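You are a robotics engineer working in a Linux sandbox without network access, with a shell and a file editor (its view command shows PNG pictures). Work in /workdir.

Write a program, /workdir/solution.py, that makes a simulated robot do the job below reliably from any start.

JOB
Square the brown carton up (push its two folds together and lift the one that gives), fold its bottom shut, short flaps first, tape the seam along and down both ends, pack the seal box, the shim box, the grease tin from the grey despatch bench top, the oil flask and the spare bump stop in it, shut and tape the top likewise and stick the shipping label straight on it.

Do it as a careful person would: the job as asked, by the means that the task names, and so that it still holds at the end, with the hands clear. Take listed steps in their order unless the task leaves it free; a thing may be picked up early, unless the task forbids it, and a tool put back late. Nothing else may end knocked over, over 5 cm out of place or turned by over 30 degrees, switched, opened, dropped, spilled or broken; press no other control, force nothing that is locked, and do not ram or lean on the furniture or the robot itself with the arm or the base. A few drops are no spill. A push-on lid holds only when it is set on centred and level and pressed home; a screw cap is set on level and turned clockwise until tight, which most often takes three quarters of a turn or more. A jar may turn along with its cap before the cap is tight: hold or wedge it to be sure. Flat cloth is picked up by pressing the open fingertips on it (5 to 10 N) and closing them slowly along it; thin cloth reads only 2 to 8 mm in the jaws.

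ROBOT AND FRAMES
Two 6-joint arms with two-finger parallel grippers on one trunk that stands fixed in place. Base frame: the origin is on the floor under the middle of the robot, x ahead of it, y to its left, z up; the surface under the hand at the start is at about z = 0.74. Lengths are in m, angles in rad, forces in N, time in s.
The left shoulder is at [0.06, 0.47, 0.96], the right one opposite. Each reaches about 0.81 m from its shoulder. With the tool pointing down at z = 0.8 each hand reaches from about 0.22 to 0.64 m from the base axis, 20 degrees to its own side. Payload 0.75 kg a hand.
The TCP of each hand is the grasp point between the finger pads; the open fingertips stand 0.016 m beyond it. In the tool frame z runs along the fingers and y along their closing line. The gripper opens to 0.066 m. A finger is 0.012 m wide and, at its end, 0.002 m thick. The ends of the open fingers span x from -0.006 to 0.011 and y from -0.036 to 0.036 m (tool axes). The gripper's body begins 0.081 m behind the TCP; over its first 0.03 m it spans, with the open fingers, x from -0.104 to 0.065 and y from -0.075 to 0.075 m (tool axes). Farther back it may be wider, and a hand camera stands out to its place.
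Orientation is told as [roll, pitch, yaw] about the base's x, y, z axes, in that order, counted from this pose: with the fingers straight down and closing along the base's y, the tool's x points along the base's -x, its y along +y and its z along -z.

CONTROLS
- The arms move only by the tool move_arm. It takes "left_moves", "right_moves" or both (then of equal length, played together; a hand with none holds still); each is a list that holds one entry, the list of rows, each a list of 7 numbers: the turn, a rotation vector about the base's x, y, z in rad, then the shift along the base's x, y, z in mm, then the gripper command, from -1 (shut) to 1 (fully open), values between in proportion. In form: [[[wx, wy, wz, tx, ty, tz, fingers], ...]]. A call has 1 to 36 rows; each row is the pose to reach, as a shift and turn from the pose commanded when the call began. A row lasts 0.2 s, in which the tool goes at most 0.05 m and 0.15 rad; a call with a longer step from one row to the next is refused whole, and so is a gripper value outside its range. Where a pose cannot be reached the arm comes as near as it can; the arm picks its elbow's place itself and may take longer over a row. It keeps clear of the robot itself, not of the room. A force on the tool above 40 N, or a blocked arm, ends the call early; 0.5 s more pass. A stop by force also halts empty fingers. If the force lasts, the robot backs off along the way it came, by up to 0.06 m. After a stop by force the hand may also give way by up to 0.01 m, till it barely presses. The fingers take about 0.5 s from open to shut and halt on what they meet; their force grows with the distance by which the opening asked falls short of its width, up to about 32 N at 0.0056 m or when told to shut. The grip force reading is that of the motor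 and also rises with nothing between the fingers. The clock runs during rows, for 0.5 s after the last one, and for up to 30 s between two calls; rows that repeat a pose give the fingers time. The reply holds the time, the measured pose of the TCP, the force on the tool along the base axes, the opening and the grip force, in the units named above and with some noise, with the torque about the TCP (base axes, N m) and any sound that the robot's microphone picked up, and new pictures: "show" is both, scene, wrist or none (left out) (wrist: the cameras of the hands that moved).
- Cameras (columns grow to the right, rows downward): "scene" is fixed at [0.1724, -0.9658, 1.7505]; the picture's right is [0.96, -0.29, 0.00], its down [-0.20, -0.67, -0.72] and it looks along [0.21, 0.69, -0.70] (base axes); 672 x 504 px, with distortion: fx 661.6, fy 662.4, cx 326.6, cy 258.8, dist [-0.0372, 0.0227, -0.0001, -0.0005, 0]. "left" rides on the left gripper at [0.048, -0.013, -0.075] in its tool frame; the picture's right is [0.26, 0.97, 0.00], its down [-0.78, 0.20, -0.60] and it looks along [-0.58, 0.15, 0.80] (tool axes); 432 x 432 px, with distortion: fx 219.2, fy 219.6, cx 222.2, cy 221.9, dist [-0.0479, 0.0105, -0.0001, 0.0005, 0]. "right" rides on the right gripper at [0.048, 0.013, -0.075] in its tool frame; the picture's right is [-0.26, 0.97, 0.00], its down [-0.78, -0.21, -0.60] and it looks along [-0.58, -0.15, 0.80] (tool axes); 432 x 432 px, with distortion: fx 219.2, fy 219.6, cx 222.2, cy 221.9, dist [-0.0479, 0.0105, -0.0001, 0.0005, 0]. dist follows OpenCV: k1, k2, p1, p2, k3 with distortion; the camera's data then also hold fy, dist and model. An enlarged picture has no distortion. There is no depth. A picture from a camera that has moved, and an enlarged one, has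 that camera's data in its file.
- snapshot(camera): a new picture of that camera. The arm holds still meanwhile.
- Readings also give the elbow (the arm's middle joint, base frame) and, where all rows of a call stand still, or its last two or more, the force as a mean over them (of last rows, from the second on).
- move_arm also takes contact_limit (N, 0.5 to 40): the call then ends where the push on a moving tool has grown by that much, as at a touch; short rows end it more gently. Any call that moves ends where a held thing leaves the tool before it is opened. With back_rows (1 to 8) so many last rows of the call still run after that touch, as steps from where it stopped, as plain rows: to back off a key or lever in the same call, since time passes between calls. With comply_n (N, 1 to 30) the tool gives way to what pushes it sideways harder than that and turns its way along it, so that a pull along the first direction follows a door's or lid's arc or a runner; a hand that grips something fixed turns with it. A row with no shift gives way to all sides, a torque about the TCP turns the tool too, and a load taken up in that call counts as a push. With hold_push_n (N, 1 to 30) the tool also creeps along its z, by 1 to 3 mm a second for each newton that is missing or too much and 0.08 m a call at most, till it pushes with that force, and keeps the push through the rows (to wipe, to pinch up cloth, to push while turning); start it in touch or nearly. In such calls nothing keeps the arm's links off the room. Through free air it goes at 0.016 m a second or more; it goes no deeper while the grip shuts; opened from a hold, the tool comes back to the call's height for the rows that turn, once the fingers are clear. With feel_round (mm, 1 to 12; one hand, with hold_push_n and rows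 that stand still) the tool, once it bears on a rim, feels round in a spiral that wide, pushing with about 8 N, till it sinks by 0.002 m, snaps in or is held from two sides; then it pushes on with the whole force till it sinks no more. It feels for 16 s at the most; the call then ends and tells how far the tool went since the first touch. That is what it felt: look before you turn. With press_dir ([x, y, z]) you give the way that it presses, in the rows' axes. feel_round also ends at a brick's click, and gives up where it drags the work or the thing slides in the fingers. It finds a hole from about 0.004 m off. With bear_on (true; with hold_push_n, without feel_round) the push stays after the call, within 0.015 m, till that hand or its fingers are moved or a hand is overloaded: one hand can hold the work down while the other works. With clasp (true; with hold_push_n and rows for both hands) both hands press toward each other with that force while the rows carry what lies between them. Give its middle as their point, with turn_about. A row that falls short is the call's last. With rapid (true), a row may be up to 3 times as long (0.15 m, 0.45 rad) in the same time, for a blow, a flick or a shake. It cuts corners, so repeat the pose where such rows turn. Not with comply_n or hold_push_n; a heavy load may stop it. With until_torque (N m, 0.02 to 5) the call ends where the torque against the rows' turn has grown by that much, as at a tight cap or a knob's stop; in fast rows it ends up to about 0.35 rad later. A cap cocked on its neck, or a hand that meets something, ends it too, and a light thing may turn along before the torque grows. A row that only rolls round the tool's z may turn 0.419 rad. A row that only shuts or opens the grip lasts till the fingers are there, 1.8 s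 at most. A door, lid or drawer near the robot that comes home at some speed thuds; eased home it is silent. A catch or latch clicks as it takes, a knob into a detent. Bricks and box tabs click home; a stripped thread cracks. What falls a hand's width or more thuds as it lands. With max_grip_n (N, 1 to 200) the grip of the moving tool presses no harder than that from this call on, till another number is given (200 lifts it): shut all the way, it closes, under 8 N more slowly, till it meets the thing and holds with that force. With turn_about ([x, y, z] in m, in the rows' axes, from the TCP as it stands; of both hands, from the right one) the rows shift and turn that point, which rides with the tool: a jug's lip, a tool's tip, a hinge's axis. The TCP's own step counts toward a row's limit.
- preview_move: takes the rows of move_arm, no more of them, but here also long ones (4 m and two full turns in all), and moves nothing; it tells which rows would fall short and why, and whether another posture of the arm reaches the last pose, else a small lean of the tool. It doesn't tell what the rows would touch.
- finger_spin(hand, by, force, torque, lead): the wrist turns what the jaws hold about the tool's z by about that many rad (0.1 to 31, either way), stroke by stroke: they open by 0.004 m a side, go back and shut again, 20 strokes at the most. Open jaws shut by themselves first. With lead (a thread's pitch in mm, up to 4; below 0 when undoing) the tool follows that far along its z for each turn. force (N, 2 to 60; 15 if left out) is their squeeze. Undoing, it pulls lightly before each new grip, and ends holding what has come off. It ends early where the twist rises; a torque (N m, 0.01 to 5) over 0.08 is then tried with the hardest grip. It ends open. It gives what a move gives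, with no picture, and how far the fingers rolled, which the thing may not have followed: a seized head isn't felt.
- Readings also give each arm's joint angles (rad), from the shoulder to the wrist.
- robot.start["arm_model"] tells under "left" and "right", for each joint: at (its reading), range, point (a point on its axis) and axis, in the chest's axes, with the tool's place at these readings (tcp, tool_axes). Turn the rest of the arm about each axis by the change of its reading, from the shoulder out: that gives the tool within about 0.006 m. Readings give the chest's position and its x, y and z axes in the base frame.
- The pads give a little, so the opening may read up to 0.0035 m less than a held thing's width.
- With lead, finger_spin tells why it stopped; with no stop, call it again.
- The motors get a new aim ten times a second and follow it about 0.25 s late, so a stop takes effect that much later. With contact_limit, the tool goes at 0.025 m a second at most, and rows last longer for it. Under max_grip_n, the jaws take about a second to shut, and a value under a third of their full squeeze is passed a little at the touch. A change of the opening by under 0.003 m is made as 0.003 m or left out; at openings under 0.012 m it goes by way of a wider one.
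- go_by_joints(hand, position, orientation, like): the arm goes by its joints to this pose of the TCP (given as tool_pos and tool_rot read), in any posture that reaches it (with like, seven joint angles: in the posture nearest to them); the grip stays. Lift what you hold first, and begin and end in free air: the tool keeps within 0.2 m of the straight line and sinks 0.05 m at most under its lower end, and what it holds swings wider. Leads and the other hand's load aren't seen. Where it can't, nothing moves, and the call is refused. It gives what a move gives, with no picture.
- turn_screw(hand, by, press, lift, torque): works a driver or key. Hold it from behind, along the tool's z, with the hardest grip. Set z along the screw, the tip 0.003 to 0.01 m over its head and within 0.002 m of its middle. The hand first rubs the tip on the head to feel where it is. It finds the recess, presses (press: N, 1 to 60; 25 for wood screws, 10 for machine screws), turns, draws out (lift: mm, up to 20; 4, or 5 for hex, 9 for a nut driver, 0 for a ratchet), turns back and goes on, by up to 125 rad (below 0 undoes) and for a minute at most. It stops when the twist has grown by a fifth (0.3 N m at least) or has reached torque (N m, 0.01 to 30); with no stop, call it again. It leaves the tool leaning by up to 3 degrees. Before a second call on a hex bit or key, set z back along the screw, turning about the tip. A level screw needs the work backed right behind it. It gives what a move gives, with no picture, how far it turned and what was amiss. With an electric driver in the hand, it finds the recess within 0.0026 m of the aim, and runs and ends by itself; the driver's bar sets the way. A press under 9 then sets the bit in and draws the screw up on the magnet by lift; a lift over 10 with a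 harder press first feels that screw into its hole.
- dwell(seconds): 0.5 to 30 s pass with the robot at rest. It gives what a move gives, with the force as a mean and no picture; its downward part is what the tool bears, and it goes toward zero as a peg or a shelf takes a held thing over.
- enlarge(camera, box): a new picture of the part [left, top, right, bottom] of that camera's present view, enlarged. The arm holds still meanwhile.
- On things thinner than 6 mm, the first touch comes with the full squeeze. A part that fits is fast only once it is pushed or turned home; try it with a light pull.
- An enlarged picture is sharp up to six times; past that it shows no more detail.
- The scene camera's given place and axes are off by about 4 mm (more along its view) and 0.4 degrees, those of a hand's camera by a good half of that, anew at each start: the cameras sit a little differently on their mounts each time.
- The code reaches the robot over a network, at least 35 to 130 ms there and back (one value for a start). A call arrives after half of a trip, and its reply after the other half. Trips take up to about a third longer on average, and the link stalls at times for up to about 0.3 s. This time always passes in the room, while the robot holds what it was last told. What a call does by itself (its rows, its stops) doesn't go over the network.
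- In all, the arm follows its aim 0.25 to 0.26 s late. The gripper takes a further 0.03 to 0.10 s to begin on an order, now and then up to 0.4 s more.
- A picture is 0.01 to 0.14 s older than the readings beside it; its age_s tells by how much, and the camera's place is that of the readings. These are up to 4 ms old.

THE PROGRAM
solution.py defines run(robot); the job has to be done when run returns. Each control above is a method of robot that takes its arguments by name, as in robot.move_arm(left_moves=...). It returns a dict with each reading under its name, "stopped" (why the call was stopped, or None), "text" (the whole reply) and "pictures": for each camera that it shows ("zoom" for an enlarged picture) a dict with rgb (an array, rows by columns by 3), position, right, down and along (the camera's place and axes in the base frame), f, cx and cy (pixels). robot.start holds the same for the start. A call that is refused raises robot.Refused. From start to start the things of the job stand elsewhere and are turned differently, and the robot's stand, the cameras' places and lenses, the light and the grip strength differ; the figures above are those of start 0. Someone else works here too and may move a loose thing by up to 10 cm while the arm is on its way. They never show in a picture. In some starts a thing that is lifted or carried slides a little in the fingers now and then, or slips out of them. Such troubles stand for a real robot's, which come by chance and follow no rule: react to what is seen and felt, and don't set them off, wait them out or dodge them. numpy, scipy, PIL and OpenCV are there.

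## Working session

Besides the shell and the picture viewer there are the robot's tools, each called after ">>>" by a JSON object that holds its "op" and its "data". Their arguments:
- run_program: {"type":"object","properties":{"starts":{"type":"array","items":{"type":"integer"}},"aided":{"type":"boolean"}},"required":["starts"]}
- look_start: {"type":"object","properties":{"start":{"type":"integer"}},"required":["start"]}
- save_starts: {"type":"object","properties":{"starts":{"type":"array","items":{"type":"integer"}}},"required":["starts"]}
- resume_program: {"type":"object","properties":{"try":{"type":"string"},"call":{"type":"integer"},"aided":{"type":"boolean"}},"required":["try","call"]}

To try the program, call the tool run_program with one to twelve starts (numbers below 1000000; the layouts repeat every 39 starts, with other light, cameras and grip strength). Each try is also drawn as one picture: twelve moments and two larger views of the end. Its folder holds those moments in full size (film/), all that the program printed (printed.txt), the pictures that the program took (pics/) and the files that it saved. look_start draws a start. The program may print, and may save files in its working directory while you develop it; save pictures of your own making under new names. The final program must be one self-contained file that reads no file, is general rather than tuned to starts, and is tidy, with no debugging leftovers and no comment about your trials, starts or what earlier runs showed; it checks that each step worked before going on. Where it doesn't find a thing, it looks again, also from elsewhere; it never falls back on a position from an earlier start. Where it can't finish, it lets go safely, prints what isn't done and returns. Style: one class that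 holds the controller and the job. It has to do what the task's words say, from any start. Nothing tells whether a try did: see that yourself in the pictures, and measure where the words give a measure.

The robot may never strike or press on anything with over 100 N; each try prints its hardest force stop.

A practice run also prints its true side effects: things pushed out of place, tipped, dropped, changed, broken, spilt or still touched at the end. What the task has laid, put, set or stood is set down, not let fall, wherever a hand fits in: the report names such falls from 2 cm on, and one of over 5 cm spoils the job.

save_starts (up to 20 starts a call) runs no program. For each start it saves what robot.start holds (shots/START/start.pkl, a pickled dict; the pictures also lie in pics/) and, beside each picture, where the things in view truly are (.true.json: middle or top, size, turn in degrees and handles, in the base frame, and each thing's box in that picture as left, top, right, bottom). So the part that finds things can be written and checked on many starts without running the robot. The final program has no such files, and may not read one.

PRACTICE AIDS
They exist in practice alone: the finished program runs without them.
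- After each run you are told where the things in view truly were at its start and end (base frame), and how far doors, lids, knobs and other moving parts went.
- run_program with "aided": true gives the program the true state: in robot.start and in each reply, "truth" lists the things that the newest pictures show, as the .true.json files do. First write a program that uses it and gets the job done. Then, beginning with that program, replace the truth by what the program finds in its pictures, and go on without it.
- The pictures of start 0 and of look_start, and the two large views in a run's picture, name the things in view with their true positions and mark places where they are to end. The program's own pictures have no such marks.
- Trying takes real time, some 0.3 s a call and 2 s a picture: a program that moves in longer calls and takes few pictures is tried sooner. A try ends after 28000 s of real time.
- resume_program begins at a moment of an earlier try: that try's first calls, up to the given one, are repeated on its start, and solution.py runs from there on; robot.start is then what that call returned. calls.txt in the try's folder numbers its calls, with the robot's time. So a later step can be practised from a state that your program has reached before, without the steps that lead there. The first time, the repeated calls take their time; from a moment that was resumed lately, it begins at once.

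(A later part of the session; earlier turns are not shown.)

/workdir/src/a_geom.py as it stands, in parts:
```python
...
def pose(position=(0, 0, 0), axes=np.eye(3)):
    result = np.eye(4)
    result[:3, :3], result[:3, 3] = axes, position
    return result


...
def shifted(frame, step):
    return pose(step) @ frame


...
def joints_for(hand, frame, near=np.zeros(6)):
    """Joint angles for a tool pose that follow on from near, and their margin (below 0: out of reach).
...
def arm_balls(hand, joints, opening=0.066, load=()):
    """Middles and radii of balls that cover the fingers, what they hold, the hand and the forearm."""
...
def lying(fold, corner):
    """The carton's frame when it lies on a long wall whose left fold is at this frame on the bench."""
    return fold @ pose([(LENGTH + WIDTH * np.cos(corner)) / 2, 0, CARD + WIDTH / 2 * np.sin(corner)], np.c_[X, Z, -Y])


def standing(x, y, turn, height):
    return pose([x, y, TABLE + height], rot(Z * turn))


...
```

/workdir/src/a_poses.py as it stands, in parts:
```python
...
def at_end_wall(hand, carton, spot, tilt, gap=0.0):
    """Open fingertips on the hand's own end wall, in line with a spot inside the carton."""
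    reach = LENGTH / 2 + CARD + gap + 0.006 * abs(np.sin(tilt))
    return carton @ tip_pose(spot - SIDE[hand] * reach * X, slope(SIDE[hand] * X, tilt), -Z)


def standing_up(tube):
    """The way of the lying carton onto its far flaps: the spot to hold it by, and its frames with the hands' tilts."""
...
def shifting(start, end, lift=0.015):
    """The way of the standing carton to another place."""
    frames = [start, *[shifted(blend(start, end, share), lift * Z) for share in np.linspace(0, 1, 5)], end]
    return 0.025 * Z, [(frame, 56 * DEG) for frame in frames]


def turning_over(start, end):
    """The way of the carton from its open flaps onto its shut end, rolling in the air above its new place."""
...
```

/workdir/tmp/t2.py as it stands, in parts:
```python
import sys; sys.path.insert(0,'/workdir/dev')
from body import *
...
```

```bash
cd /workdir; cat dev/g.py
```

```text
from lab import *
ROLLER=np.array([.1415,-.05,.029])
HEAD=-38*DEG
class G(Lab):
    def dry(s): return 'Fake' in str(s.robot)
    def upright(s,tag='',guess=None):
        C,th,f=s.look(tag)
        if C is None or s.dry(): return guess
        x=unit(C[:3,0]*[1,1,0]); x*=np.sign(x@heading(HEAD)); return pose(C[:3,3],axes(Z,x))
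    def fold_frame(s,F):
        c=s.truth.get('carton')
        if c: R=rot(Z*c['yaw']*DEG); F=pose(np.r_[c['centre'][:2],TABLE]-R[:,0]*.12,R)
        return F
    def square(s,F):
        def stop(x,z,e): return F@tip_pose([x-.006*np.sin(e),0,z+.006*np.cos(e)],slope(X,e),X)
        def poke(x,z,e=47*DEG): return F@tip_pose([LENGTH+WIDTH+x+.006*np.sin(e),0,z+.006*np.cos(e)],slope(-X,e),-Z)
        def hook(corner,push=0.,lift=0.):
            dip=68*DEG; R=axes(slope(-X,dip),-Y)
            top=np.array([LENGTH+WIDTH*np.cos(corner)-0.066/np.sin(dip)-push,0,2*CARD+WIDTH*np.sin(corner)+lift])
            return F@pose(top+0.033*np.array([np.sin(dip),0,-np.cos(dip)]),R)@pose(-FINGERTIP)
        e0,e1=73*DEG,51*DEG
        s.swing(left=stop(-.012,.08,e0),right=poke(.012,.08))
        s.move(left=stop(-.012,.008,e0),right=poke(.012,.008),free=SIDE); s.settle(*SIDE)
        s.move(left=stop(-.012,0,e0),right=poke(.012,.0015),speed=.015); s.st('down')
        s.move(left=stop(.010,-.001,e0),right=poke(-.012,.0015),speed=.03); s.st('push'); s.look()
        for t in(6,12,20,30,45,60,75):
            t*=DEG; push=np.interp(t/DEG,[0,12,30,50],[.014,.022,.022,.008]); e=np.interp(t/DEG,[30,70],[e0,e1])
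            s.move(left=stop(.008,-.001,e),right=poke(WIDTH*(np.cos(t)-1)-push,WIDTH*np.sin(t)-.002),speed=.05); s.st(); s.look(f'{t/DEG:.0f}')
        s.move(left=stop(.002,0,e1),right=[poke(WIDTH*(np.cos(t)-1),WIDTH*np.sin(t)) for t in np.array([65,55,45,35,25])*DEG][-1],speed=.1)
        s.move(right=shifted(s.goal['right'],F[:3,:3]@[.04,0,.02]),speed=.1,free=['right']); C,th,f=s.look('released'); th=max(th,15*DEG)
        s.move(right=shifted(s.goal['right'],Z*.07),free=['right']); s.swing(right=hook(th,-.02,.06))
        s.move(right=[hook(th,-.02,0),hook(th,.004,0)],speed=.08); s.st('hooked'); s.look()
        def arc(a,b,n=8):
            return [hook(t*DEG,np.interp(t,[70,95,137],[.006,.004,0]),np.interp(t,[30,70,88,137],[.003,0,-.012,-.012])) for t in np.linspace(a,b,n)[1:]]
        s.move(right=arc(th/DEG,92),speed=.08); s.st(); s.look('92')
        s.move(left=[stop(-.02,.008,e1),stop(-.07,.08,e1),stop(-.14,.18,e1)],free=['left']); s.st(); s.look('alone')
        s.move(right=arc(92,137),speed=.06,rest=4); s.st(); s.look('137')
        s.move(right=[hook(t*DEG,.0,np.interp(t,[90,137],[.012,-.004])) for t in np.linspace(137,90,8)[1:]],speed=.08)
        s.move(right=shifted(s.goal['right'],[0,-.05,.06]),free=['right']); return s.look('free')[0]
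    def clasp(s,hold,way,force=3,tag=''):
        """hold(hand,carton pose,gap); way: the carton's poses"""
        o=dict(hold_push_n=force,clasp=True)
        s.swing(**{h:leaned(h,shifted(hold(h,way[0],.04),Z*.08)) for h in SIDE}); s.move(**{h:hold(h,way[0],.012) for h in SIDE},free=SIDE)
        s.move(**{h:hold(h,way[0],-.002) for h in SIDE},speed=.04,rest=0); s.move(**{h:s.goal[h] for h in SIDE},rest=6,options=o); s.st('clasp')
        s.move(**{h:[hold(h,P,-.002) for P in way[1:-1]] for h in SIDE},speed=.1,spin=.5,rest=0,options=o); s.st(); s.look(tag)
        s.move(**{h:hold(h,way[-1],-.002) for h in SIDE},speed=.03,options=o); s.st(); s.look('down')
        s.move(**{h:hold(h,way[-1],.025) for h in SIDE},speed=.08,free=SIDE); s.st()
        s.move(**{h:leaned(h,shifted(hold(h,way[-1],.04),Z*.12)) for h in SIDE},free=SIDE); return s.upright(tag,way[-1])
    def stand(s,C):
        mid=C[:3,3]; long=unit(C[:3,0]*[1,1,0]); P0=pose(mid,axes(-np.cross(Z,long),long)); up=P0[:3,:3].T@Z
        def hold(h,P,gap): return P@tip_pose(-SIDE[h]*X*(LENGTH/2+CARD+gap)+up*.028+Z*.02,SIDE[h]*X,Z)
        def at(a,extra=0):
            P=turned(P0,-long*a,mid); P[2,3]=TABLE+(WIDTH/2+CARD)*np.cos(a)+(CREASE[0]+FLAP[0])*np.sin(a)+extra; return P
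        return s.clasp(hold,[P0]+[at(a*DEG,.02) for a in(0,15,30,45,60,75,90)]+[at(90*DEG,-.001)],tag='stood')
    def carry(s,K,place,tilt=56*DEG):
        def hold(h,P,gap): return P@tip_pose(-SIDE[h]*X*(LENGTH/2+CARD+gap+.006*np.sin(tilt))+Z*.025,slope(SIDE[h]*X,tilt),-Z)
        return s.clasp(hold,[K]+[shifted(blend(K,place,k),Z*.015) for k in np.linspace(0,1,7)]+[shifted(place,-Z*.001)],tag='carried')
    def on_flap(s,K,side,angle,r,lean,along=0.,press=0.):
        """tips on the outer face of upper flap side (0..3), finger line along its crease"""
        out=heading((side-1)*np.pi/2); short=side%2; z=-np.sin(lean)*out-np.cos(lean)*Z; x=-np.cos(lean)*out+np.sin(lean)*Z
        run,face=np.cos(angle)*Z-np.sin(angle)*out,np.cos(angle)*out+np.sin(angle)*Z
        p=out*(LENGTH if short else WIDTH)/2+Z*CREASE[short]+r*run+face*(CARD+.006*abs(x@face)-press)+along*(Y if short else X)
        return p,z,x
    def short_flaps(s,K,top=155,begin=0):
        def at(h,a,press=0.):
            p,z,x=s.on_flap(K,2+SIDE[h],a*DEG,np.interp(a,[100,150],[.06,.068]),18*DEG,press=press); return K@tip_pose(p,z,x)
        if not begin: s.swing(**{h:leaned(h,shifted(at(h,0,-.025),Z*.06)) for h in SIDE})
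        s.move(**{h:at(h,begin,-.012) for h in SIDE},free=SIDE)
        s.move(**{h:[at(h,t) for t in np.linspace(begin,top,16)] for h in SIDE},speed=.06,rest=20); s.st(); s.look(f'short {top}')
        s.move(**{h:[at(h,t) for t in np.linspace(top,70,8)] for h in SIDE},speed=.08)
        s.move(**{h:leaned(h,shifted(s.goal[h],Z*.11)) for h in SIDE},free=SIDE); return s.upright('shorts',K)
    def straddle(s,K,a,press=0.,along=-.015,lean=48):
        roll=rot(-X*np.interp(a,[0,55,90],[5,25,0])*DEG); p=s.on_flap(K,2,a*DEG,.054,0,along,press)[0]-.006*abs(np.cos(a*DEG))*np.array([0,np.cos(a*DEG),np.sin(a*DEG)])
        return K@pose(p+roll@(-.033*Y),roll@axes(slope(X,(90-lean)*DEG),-Z))@pose(-FINGERTIP)
    def long_flaps(s,K,step=10):
        def right(a,press=0.):
            p,z,x=s.on_flap(K,0,a*DEG,.056,12*DEG,along=.015,press=press+.004*np.cos(a*DEG)); return K@tip_pose(p,rot(Y*25*DEG)@z,-X)
        s.swing(left=shifted(s.straddle(K,0,-.02),Z*.06),right=shifted(right(0,-.03),Z*.06),grip={'right':-1}); s.move(left=s.straddle(K,0,-.012),right=right(0,-.012),free=SIDE)
        for a in range(0,91,step):
            s.move(left=s.straddle(K,a,.004*(a>0)),right=right(a,.004*(a>0)),speed=.05,rest=2); s.st(); s.look(f'long {a}')
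        s.move(left=s.straddle(K,90,.012),right=right(90,.005),speed=.03); s.st(); s.look()
        s.move(right=[s.back_off('right',.04),shifted(s.back_off('right',.12),Z*.02)],free=['right']); s.st(); return s.upright('held',K)
    def gun_true(s,guess):
        t=s.truth['red tape gun']; hb=np.array([.1535,.0625,.029])
        def res(x):
            G=nudged(guess,x); R=G[:3,:3]
            return np.r_[(apply(G,[0,0,.029])-t['centre'])*1e3,(apply(G,[-.094,-.0165,.029])-t['handles'][0])*1e3,np.degrees(np.arccos(np.clip(R[2,2],-1,1)))-t['tilt'],
              np.degrees(wrap(np.arctan2(R[1,0],R[0,0])-DEG*t['yaw']))*np.hypot(R[0,0],R[1,0]),(2*np.abs(R[2])@hb-np.diff(t['foot_top_z'])[0])*500,x[3:]]
        return nudged(guess,least_squares(res,np.zeros(6)).x)
    def take_gun(s,G,b=40*DEG):
        s.home=G; s.grasp=pose([-.042,-.0165,.025],axes([np.sin(b),0,-np.cos(b)],X)); T=G@s.grasp
        s.swing(right=T@pose(-Z*.04)@np.eye(4)+np.outer([0,0,.1,0],[0,0,0,1]),grip={'right':.4}); s.move(right=T@pose(-Z*.03),free=['right']); s.move(right=T,speed=.05)
        s.move(grip={'right':-1},rest=5); s.st('grasp',hands=['right'])
        s.move(right=shifted(T,Z*.2),speed=.1,free=['right'])
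    def gun_obs(s,tag='',update=False,r=.1):
        P=apply(s.tool('right')@inverse(s.grasp),ROLLER); p=s.robot.start['pictures']['scene'] if 'scene' in s.robot.start.get('pictures',{}) else None
        if not hasattr(s,'sc'): s.sc={k:v for k,v in s.picture('scene').items() if k not in('rgb','truth')}
        q=apply(inverse(camera_pose(s.sc)),P); u=q[:2]/q[2]*s.sc['f']+[s.sc['cx'],s.sc['cy']]; w=r/q[2]*s.sc['f']; u=np.clip(u,w,[672-w,504-w])
        s.picture('scene',np.r_[u-w,u+w])
        if 'red tape gun' in s.truth and not s.dry():
            G=s.gun_true(s.tool('right')@inverse(s.grasp)); g=inverse(G)@s.tool('right')
            s.st(tag,'roller',apply(inverse(s.K)@G,ROLLER),'slip',(difference(s.grasp,g)*[1e3,1e3,1e3,57,57,57]).round(0))
            if update: s.grasp=g
        else: s.st(tag)
        s.p([(k,v) for k,v in s.truth.items() if 'tape' in k and 'gun' not in k]) if any('tape' in k and 'gun' not in k for k in s.truth) else 0
    def gun(s,K,x,z,gamma):
        """roller centre at (x,0,z) of the carton, the gun pointing gamma above its x"""
        R=axes(-Y,slope(X,-gamma*DEG)); return K@pose(np.array([x,0,z])-R@ROLLER,R)@s.grasp
    def side_hold(s,K,press,x=-.03,y=.064):
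        return K@tip_pose([x,y,CREASE[0]+CARD+.003-press],slope(-Y,55*DEG),-Y)
    def tape(s,K):
        def at(x,z,g,fx=0,fz=0): return pressed('right',s.gun(K,x+fx*.001,z+fz*.0005,g),K[:3,:3]@[fx,0,fz],apply(inverse(s.grasp),ROLLER))
        def go(*A,speed=.05):
            s.heard=''; s.move(right=[at(*a) for a in A],speed=speed); r=apply(inverse(K)@s.tool('right')@inverse(s.grasp),ROLLER); s.gun_obs(f'{np.round(A[-1],3)} est {r}',r=.11); return r
        W,T=.1355,.0665
        s.move(left=s.straddle(K,90,.028),speed=.04); go((.14,0,-90))
        for f in np.arange(4,9,1.):
            go((W,0,-90,-f),speed=.025)
            if 'rip' in s.heard: break
        f+=1.5; go((W,0,-90,-f),(W,.04,-90,-f),(W-.003,T-.005,-88,-f*.8),(.10,T,-85,-1,-9),(.04,T,-80,-1,-9),speed=.04); s.look()
        s.move(left=[s.straddle(K,90,-.012),shifted(s.straddle(K,90,-.04),-K[:3,0]*.02)],speed=.06,free=['left'])
        s.move(left=s.side_hold(K,-.025),free=['left']); s.move(left=s.side_hold(K,.024),speed=.05); s.look('side hold')
        top=go((-.03,T,-60,-1,-8),(-.08,T,-36,-1,-8),(-.10,T,-35,-1,-8))[2]
        for x in np.arange(-.12,-.16,-.005):
            r=go((x,T,-35,-1,-7),speed=.03)
            if r[2]<top-.01: break
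        go((r[0],.038,-35,1.5),(r[0]+.003,.036,-35,f+1),speed=.03); go((r[0]+.003,0,-35,f+1),speed=.04)
        go((r[0]+.003,0,-56,f-2)); go((-.16,0.0,-56),(-.17,.1,-56)); s.rest_free(['right']); s.look()
    def gun_back(s):
        T=s.home@pose([-.042,-.0165,.025],axes([np.sin(42*DEG),0,-np.cos(42*DEG)],X))
        s.move(right=s.gun(s.K,-.05,.14,-70)); s.swing(right=shifted(T,Z*.2)); s.move(right=shifted(T,Z*.06),free=['right']); s.st(); s.move(right=T,speed=.04); s.gun_obs('set')
        s.move(grip={'right':.4},rest=4); s.move(right=[s.back_off('right',.025),shifted(s.back_off('right',.025),Z*.2)],free=['right']); s.look(); s.p(s.truth.get('red tape gun'))
    def view(s,hand,eye,target,up=Z):
        z=unit(np.array(target)-eye); C=pose(eye,np.c_[unit(np.cross(z,up)),np.cross(z,unit(np.cross(z,up))),z]); return C@inverse(s.mount[hand])
    def zoom(s,P,r=.1):
        if not hasattr(s,'sc'): s.sc={k:v for k,v in s.picture('scene').items() if k not in('rgb','truth')}
        q=apply(inverse(camera_pose(s.sc)),P); u=q[:2]/q[2]*s.sc['f']+[s.sc['cx'],s.sc['cy']]; w=r/q[2]*s.sc['f']; u=np.clip(u,w,[672-w,504-w])
        return s.picture('scene',np.r_[u-w,u+w])
```

```bash
cd /workdir; cat dev/f14.py dev/f15.py; cat dev/dry.py; cat dev/m.py; ls dev/f1[0-3].py | xargs tail -n 40; ls -la tmp | head -80
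```

```text
from g import *
def run(robot):
    s=G(robot,resume=('045','label')); K=s.K
    def obs(t):
        s.truth={}; s.zoom(apply(s.tool('left'),[0,0,.04]),.11); s.picture('left'); s.st(t,s.truth.get('shipping label'),hands=['left'])
    T=tip_pose([.484,.195,.815],slope(X,20*DEG),Y)
    s.p([room('left',[tip_pose([.484,.195,.815],slope(X,20*DEG),k*Y)]) for k in(1,-1)],joints_for('left',T))
    s.travel(left=shifted(T,-X*.04),grip={'left':-.3}); s.settle('left'); s.move(left=T,speed=.05,free=['left']); s.settle('left'); obs('at')
    s.move(grip={'left':-1},rest=5); obs('shut')
    s.move(left=shifted(T,[-.01,0,.02]),speed=.04); obs('pull')
    s.move(left=shifted(T,[-.03,0,.08]),speed=.05); obs('up')
    s.move(left=shifted(T,[-.05,0,.18]),free=['left']); obs('up'); s.ck('label')
from g import *
def run(robot):
    s=G(robot,resume=('046','label')); K=s.K; top=CREASE[0]+CARD; y=.038
    def obs(t):
        s.truth={}; s.zoom(apply(K,[0,y,top+.01]),.11); t2=s.truth.get('shipping label'); s.st(t,*(() if not t2 else (apply(inverse(K),t2['centre']),t2['yaw'],t2['tilt'],t2['foot_top_z'])))
    def hold(x,z,p=25): return K@tip_pose([x,y,top+z],slope(X,p*DEG),Y)
    def rub(x,z,dy=0): return K@tip_pose([x,y+dy,top+z],slope(unit([-.3,1,0]),65*DEG),X)
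    s.p(joints_for('right',rub(.04,0)),joints_for('right',K@tip_pose([.04,y,top],slope(Y,65*DEG),-X)))
    s.move(left=shifted(s.goal['left'],Z*.03)); s.move(left=hold(-.021,.09),free=['left']); s.settle('left'); obs('over')
    for x,z in((-.021,.06),(-.029,.04),(-.036,.02),(-.039,.008)):
        s.move(left=hold(x,z),speed=.04); obs(f'{z}')
    s.travel(right=rub(.04,.03),grip={'right':-1}); s.settle('right'); s.move(right=rub(.04,-.008),speed=.03); obs('press')
    s.move(grip={'left':-.7},rest=3); obs('open'); s.move(left=hold(-.065,.014),speed=.03); obs('out'); s.move(left=hold(-.12,.06),free=['left']); obs('away'); s.ck('laid')
    s.move(right=rub(-.05,-.008),speed=.04); obs('rub'); s.move(right=rub(-.05,.05),free=['right']); s.move(right=rub(0,.16),free=['right']); obs('end'); s.look()
"""dry run: python3 dry.py eN [run ck | start]  - kinematics only"""
import sys,glob,importlib; sys.dont_write_bytecode=True
from base import *
import lab
class Fake:
    class Refused(Exception): pass
    def __init__(s,r,truth=()):
        s.start=r; s.r={k:v for k,v in r.items() if k!='pictures'}; s.truth=list(truth); s.pic=pickle.load(open(f'/workdir/shots/{sys.argv[2] if len(sys.argv)==3 else 21}/start.pkl','rb'))['pictures']
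        s.q={h:np.delete(r[h+'_joint angles'],2) for h in SIDE}; s.cmd={h:fk(h,s.q[h]) for h in SIDE}
    def out(s,**k):
        for h in SIDE:
            T=fk(h,s.q[h]); s.r[h+'_tool_pos']=T[:3,3]; s.r[h+'_tool_rot']=to_rpy(T); s.r[h+'_joint angles']=np.insert(s.q[h],2,0)
        return dict(s.r,stopped=None,text='taken',truth=s.truth,**k)
    def move_arm(s,**k):
        for h in SIDE:
            if h+'_moves' in k:
                rows=np.array(k[h+'_moves'][0]); assert len(rows)<=36; T0=s.cmd[h]; P=T0
                for r in rows:
                    T=pose(T0[:3,3]+r[3:6]/1e3,rot(r[:3])@T0[:3,:3]); q,m=lab.joints_for(h,T,s.q[h])
                    if m<0 or np.abs(q-s.q[h]).max()>.7: print('DRY',h,'margin',round(m,2),q,T[:3,3])
                    if np.linalg.norm((T-P)[:3,3])>.05 or np.linalg.norm(rvec(T[:3,:3]@P[:3,:3].T))>.15: print('DRY step too long')
                    s.q[h]=q; P=T
                s.cmd[h]=T; s.r['time_s']=round(s.r['time_s']+(len(rows)*.2+.6)/sum(x.endswith('moves') for x in k),1)
        return s.out()
    def dwell(s,seconds): return s.out()
    def snapshot(s,camera): return s.out(pictures={camera:s.pic[camera]})
    def enlarge(s,camera,box): return s.out(pictures={'zoom':s.pic[camera]})
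if __name__=='__main__':
    os.chdir('/workdir/tmp')
    if len(sys.argv)>3:
        d=pickle.load(open(glob.glob(f'/workdir/runs/{sys.argv[2]}*/ck_{sys.argv[3]}.pkl')[0],'rb')); f=Fake(d['state'],d['truth'].values()); f.cmd=dict(d['command'])
    else: f=Fake(pickle.load(open(f'/workdir/shots/{sys.argv[2]}/start.pkl','rb')),json.load(open(f'/workdir/shots/{sys.argv[2]}/pics/000_scene.true.json'))['things'])
    try: importlib.import_module(sys.argv[1]).run(f); print("dry ok",f.r["time_s"])
    except lab.Trouble as e:
        import traceback; print("Trouble",e,[(x.name,x.lineno) for x in traceback.extract_tb(e.__traceback__)[1:-2]])
import sys,glob,os
sys.path.insert(0,'/workdir')
from tools_montage import montage
# usage: m.py run pattern start stop step cols scale
run=sys.argv[1]; fs=sorted(glob.glob(f'/workdir/runs/{run}*/pics/*{sys.argv[2]}*.png'))
a,b,st,cols=map(int,sys.argv[3:7]); fs=fs[a:b:st]
montage(fs,'/workdir/tmp/m1.png',cols,float(sys.argv[7]),[os.path.basename(f)[:-4] for f in fs])
==> dev/f10.py <==
from g import *
def run(robot):
    s=G(robot,resume=('034','longs')); K=s.K
    s.move(right=shifted(s.goal['right'],[0,-.15,0]),free=['right'])
    s.take_gun(pose([0.399,-0.498,0.74],rot(Z*5*DEG))); s.gun_obs('lifted',True)
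    s.swing(right=s.gun(K,.17,.12,-85)); s.gun_obs('up',True); s.move(right=s.gun(K,.16,.0,-85),free=['right']); s.gun_obs('low',True); s.look('',['left']); s.ck('gun')
    for a in((.135,0,-85),(.125,0,-85),(.125,.025,-85),(.125,.05,-85),(.118,.058,-80),(.09,.056,-75),(.05,.056,-75)):
        s.move(right=s.gun(K,*a),speed=.04); s.gun_obs(str(a)); s.look('',['left'])

==> dev/f11.py <==
from g import *
def run(robot):
    s=G(robot,resume=('035','gun')); K=s.K
    s.tape(K); s.ck('taped'); s.gun_back()
    s.move(left=s.back_off('left',.1),free=['left']); s.swing(left=s.view('left',apply(K,[-.24,.03,.13]),apply(K,[-.12,0,.03]),-Z)); s.look('',['left']); s.ck('back')

==> dev/f12.py <==
from g import *
def run(robot):
    s=G(robot,resume=('037','half')); K=s.K
    def go(*A):
        for a in A:
            s.move(right=s.gun(K,*a),speed=.04); s.gun_obs(str(np.round(a,3)),r=.06)
    go((-.04,.055,-62)); go(*np.linspace((-.04,.055,-62),(-.115,.055,-40),10)[1:])

==> dev/f13.py <==
from g import *
def run(robot):
    s=G(robot,resume=('042','back')); K=s.K=s.upright('',s.K)
    s.blocks['carton']=(K@pose([0,0,-.04]),[.125,.09,.096]); s.blocks['feeder']=(pose([.551,.195,.777]),[.06,.06,.038]); s.blocks['board']=(pose([.729,-.17,.873]),[.1,.21,.133])
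    L=np.array([.49,.195,.815])
    s.travel(left=s.view('left',L+[-.13,.0,.10],L,-Z)); s.look('',['left']); s.picture('left',[110,110,330,330])
    for k,v in s.truth.items():
        if 'label' in k: s.p(v)
    s.move(left=s.view('left',L+[-.11,-.05,.055],L,-Z)); s.picture('left',[110,110,330,330]); s.p(s.clearance('left',s.aim['left']))
    s.ck('label')
total 18096
drwxr-xr-x 2 agent agent    4096 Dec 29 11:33 .
drwxr-xr-x 9 agent agent    4096 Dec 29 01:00 ..
-rw-r--r-- 1 agent agent   14967 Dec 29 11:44 _cls.py
-rw-r--r-- 1 agent agent     504 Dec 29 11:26 b_old.py
-rw-r--r-- 1 agent agent    1381 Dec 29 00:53 cal1.py
-rw-r--r-- 1 agent agent    1828 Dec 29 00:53 cal2.py
-rw-r--r-- 1 agent agent     768 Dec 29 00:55 cal3.py
-rw-r--r-- 1 agent agent  628168 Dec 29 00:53 cal_006_start0.pkl
-rw-r--r-- 1 agent agent  652266 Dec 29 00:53 cal_006_start21.pkl
-rw-r--r-- 1 agent agent    1335 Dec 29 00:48 camerr.py
-rw-r--r-- 1 agent agent    7871 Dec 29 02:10 ck_94.pkl
-rw-r--r-- 1 agent agent 2144690 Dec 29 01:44 ck_b110.pkl
-rw-r--r-- 1 agent agent 2144690 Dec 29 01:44 ck_b130.pkl
-rw-r--r-- 1 agent agent 2144690 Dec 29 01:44 ck_b150.pkl
-rw-r--r-- 1 agent agent    9560 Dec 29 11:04 ck_back.pkl
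-rw-r--r-- 1 agent agent    9840 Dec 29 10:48 ck_down.pkl
-rw-r--r-- 1 agent agent    9840 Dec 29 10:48 ck_end.pkl
-rw-r--r-- 1 agent agent    9556 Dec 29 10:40 ck_gun.pkl
-rw-r--r-- 1 agent agent    9549 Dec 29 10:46 ck_half.pkl
-rw-r--r-- 1 agent agent 2144694 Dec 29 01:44 ck_held.pkl
-rw-r--r-- 1 agent agent   11166 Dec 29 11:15 ck_label.pkl
-rw-r--r-- 1 agent agent   11445 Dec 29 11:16 ck_laid.pkl
-rw-r--r-- 1 agent agent    8789 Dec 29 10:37 ck_longs.pkl
-rw-r--r-- 1 agent agent    8211 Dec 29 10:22 ck_placed.pkl
-rw-r--r-- 1 agent agent    7871 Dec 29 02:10 ck_popped.pkl
-rw-r--r-- 1 agent agent    8439 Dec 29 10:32 ck_shorts.pkl
-rw-r--r-- 1 agent agent    8047 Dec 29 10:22 ck_squared.pkl
-rw-r--r-- 1 agent agent    8211 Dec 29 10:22 ck_stood.pkl
-rw-r--r-- 1 agent agent    9559 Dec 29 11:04 ck_taped.pkl
-rw-r--r-- 1 agent agent    1408 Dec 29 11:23 col.py
-rw-r--r-- 1 agent agent     935 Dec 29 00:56 g1.py
-rw-r--r-- 1 agent agent     444 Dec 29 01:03 g2.py
-rw-r--r-- 1 agent agent     789 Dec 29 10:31 gp.py
-rw-r--r-- 1 agent agent    1172 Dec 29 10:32 gp2.py
-rw-r--r-- 1 agent agent     716 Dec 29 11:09 l5.py
-rw-r--r-- 1 agent agent    1141 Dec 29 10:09 lag.py
-rw-r--r-- 1 agent agent   91215 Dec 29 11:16 lag.txt
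-rw-r--r-- 1 agent agent     562 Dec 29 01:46 lay.py
-rw-r--r-- 1 agent agent    1786 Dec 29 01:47 lay2.py
-rw-r--r-- 1 agent agent    1033 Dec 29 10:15 lay3.py
-rw-r--r-- 1 agent agent    1027 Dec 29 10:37 lf.py
-rw-r--r-- 1 agent agent     106 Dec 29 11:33 log.txt
-rw-r--r-- 1 agent agent 1246810 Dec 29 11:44 m1.png
-rw-r--r-- 1 agent agent 2619778 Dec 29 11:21 m2.png
-rw-r--r-- 1 agent agent 2179113 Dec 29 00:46 m3.png
-rw-r--r-- 1 agent agent   48833 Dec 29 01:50 sag.pkl
-rw-r--r-- 1 agent agent    1098 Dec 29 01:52 sag.py
-rw-r--r-- 1 agent agent    1398 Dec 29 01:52 sag2.py
-rw-r--r-- 1 agent agent     933 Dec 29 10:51 stiff.py
-rw-r--r-- 1 agent agent    1358 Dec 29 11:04 stiff2.py
-rw-r--r-- 1 agent agent     582 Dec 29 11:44 t1.py
-rw-r--r-- 1 agent agent    1090 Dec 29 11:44 t2.py
-rw-r--r-- 1 agent agent 2165871 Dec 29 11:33 views.pkl
```

View /workdir/start0/pics/000_scene.png

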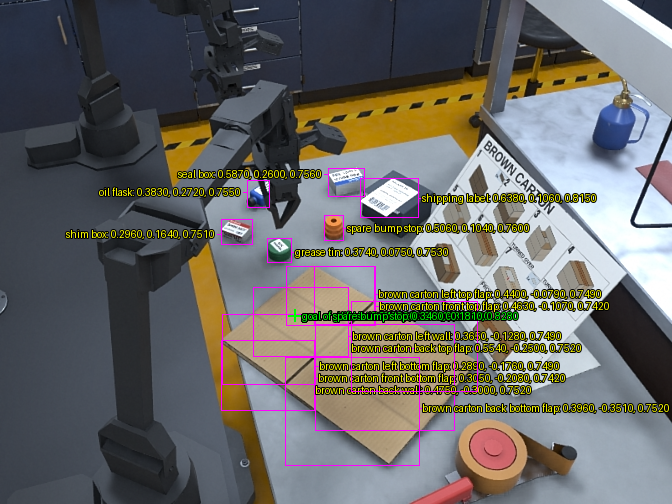

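```bash
cd /workdir/dev; cat > ../tmp/t3.py <<'E'
import sys; sys.path.insert(0,'/workdir/dev')
from lab import *
def rep(tag,spot,way,sign=-1):
    for h in SIDE:
        F=[at_end_wall(h,f,spot,t,0) for f,t in way]
        if sign>0: F=[f@pose(FINGERTIP)@pose(axes=rot(Z*np.pi))@pose(-FINGERTIP) for f in F]
        q=joints_for(h,F[0])[0]; out=[]
        for f in F:
            q,m=joints_for(h,f,q); b,r=arm_balls(h,q); out.append(f'{m:.2f}/{(b[:,2]-r).min()-TABLE:.3f}/{q[3]:.1f},{q[4]:.1f},{q[5]:.1f}')
        print(tag,h,' '.join(out))
fold=standing(.37,.04,-90*DEG,0)
sp,way=standing_up(lying(fold,np.pi/2))
rep('stand-',sp,way); rep('stand+',sp,way,1)
print(way[-1][0])
W=standing(.35,-.1,-38*DEG,ON_END); P=standing(.35,-.05,-68*DEG,ON_END)
rep('shift',*shifting(way[-1][0],shifted(W,(ON_FLAPS-ON_END)*Z)))
rep('turn',*turning_over(shifted(W,(ON_FLAPS-ON_END)*Z),P))
rep('shift2',*shifting(P,W))
E
python3 ../tmp/t3.py
```

```text
stand- left 0.46/0.035/2.2,1.4,1.9 0.53/0.055/2.2,1.3,1.9 0.63/0.094/2.1,1.3,2.3 0.45/0.126/2.1,1.2,2.6 0.13/0.151/2.1,1.2,2.9 -0.15/0.148/2.0,1.2,3.2 -0.40/0.131/2.0,1.2,3.5 -0.62/0.105/2.0,1.3,3.7 -0.58/0.085/2.1,1.3,3.6
stand- right 0.52/0.034/1.7,1.5,1.7 0.60/0.054/1.7,1.5,1.8 0.69/0.094/1.7,1.5,2.2 0.51/0.126/1.7,1.5,2.5 0.18/0.151/1.7,1.5,2.9 -0.10/0.148/1.7,1.5,3.2 -0.35/0.131/1.7,1.5,3.4 -0.56/0.104/1.7,1.5,3.6 -0.51/0.084/1.7,1.5,3.6
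stand+ left 0.46/0.035/2.2,1.4,-1.3 0.52/0.054/2.2,1.3,-1.2 0.62/0.092/2.1,1.3,-0.9 0.68/0.122/2.1,1.3,-0.5 0.70/0.116/2.1,1.2,-0.2 0.69/0.101/2.0,1.2,0.1 0.64/0.079/2.0,1.2,0.3 0.57/0.051/2.0,1.3,0.5 0.51/0.031/2.1,1.3,0.5
stand+ right 0.52/0.034/1.7,1.5,-1.4 0.59/0.055/1.7,1.5,-1.3 0.69/0.092/1.7,1.5,-1.0 0.70/0.122/1.7,1.5,-0.6 0.71/0.116/1.7,1.5,-0.3 0.71/0.101/1.7,1.5,0.0 0.70/0.079/1.7,1.5,0.2 0.66/0.050/1.7,1.5,0.5 0.60/0.031/1.7,1.5,0.4
[[ 0.     1.    -0.     0.37 ]
 [-1.     0.    -0.    -0.08 ]
 [ 0.     0.     1.     0.876]
 [ 0.     0.     0.     1.   ]]
shift left 0.56/0.160/0.6,0.8,-1.2 0.60/0.175/0.6,0.8,-1.1 0.39/0.175/0.4,0.6,-0.8 0.28/0.175/0.1,0.5,-0.1 0.35/0.175/-0.3,0.5,0.6 0.53/0.175/-0.6,0.7,1.0 0.50/0.160/-0.6,0.7,1.1
shift right 0.65/0.160/0.7,0.8,-1.6 0.68/0.175/0.7,0.9,-1.6 0.88/0.175/0.7,1.1,-1.7 0.85/0.175/0.6,1.3,-1.9 0.70/0.175/0.6,1.5,-2.0 0.53/0.175/0.5,1.7,-2.1 0.52/0.160/0.5,1.6,-2.1
turn left 0.39/0.110/-0.7,0.6,1.2 0.43/0.130/-0.6,0.6,1.1 0.08/0.162/-0.7,0.3,0.9 -0.01/0.193/1.6,0.2,-1.7 0.33/0.179/2.0,0.5,-1.9 0.64/0.167/2.3,0.8,-2.0 0.46/0.144/2.6,1.1,-1.8 0.13/0.135/2.9,1.2,-1.7 -0.22/0.146/3.3,1.1,-1.5 -0.47/0.173/3.5,0.8,-1.3 -0.66/0.185/3.7,0.5,-1.2 -0.56/0.197/3.6,0.2,-0.8 0.02/0.208/1.4,0.2,1.6 0.33/0.058/2.7,0.5,0.2 0.30/0.043/2.8,0.6,0.2
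turn right 0.46/0.110/0.5,1.5,-2.2 0.49/0.130/0.5,1.6,-2.1 0.66/0.162/0.7,1.4,-2.0 0.85/0.193/1.0,1.3,-2.0 0.67/0.179/1.0,1.5,-1.8 0.53/0.167/1.2,1.7,-1.5 0.48/0.144/1.3,1.7,-1.3 0.53/0.135/1.5,1.7,-1.0 0.66/0.146/1.6,1.5,-0.7 0.83/0.173/1.6,1.4,-0.3 0.97/0.185/1.4,1.2,0.2 0.96/0.197/1.2,1.2,0.7 0.81/0.208/1.0,1.4,1.2 0.61/0.058/1.1,1.2,0.8 0.57/0.043/1.1,1.2,0.8
shift2 left -0.02/0.079/0.7,0.2,-0.9 0.02/0.094/0.6,0.2,-0.7 -0.01/0.094/-0.1,0.2,0.1 0.07/0.094/-0.6,0.3,0.8 0.20/0.094/-0.7,0.4,1.1 0.35/0.094/-0.7,0.6,1.3 0.33/0.079/-0.8,0.5,1.3
shift2 right 0.71/0.079/0.7,1.0,-2.0 0.74/0.094/0.7,1.0,-1.9 0.67/0.094/0.7,1.1,-2.0 0.60/0.094/0.6,1.2,-2.1 0.52/0.094/0.6,1.4,-2.1 0.44/0.094/0.5,1.5,-2.2 0.41/0.079/0.5,1.5,-2.2
```

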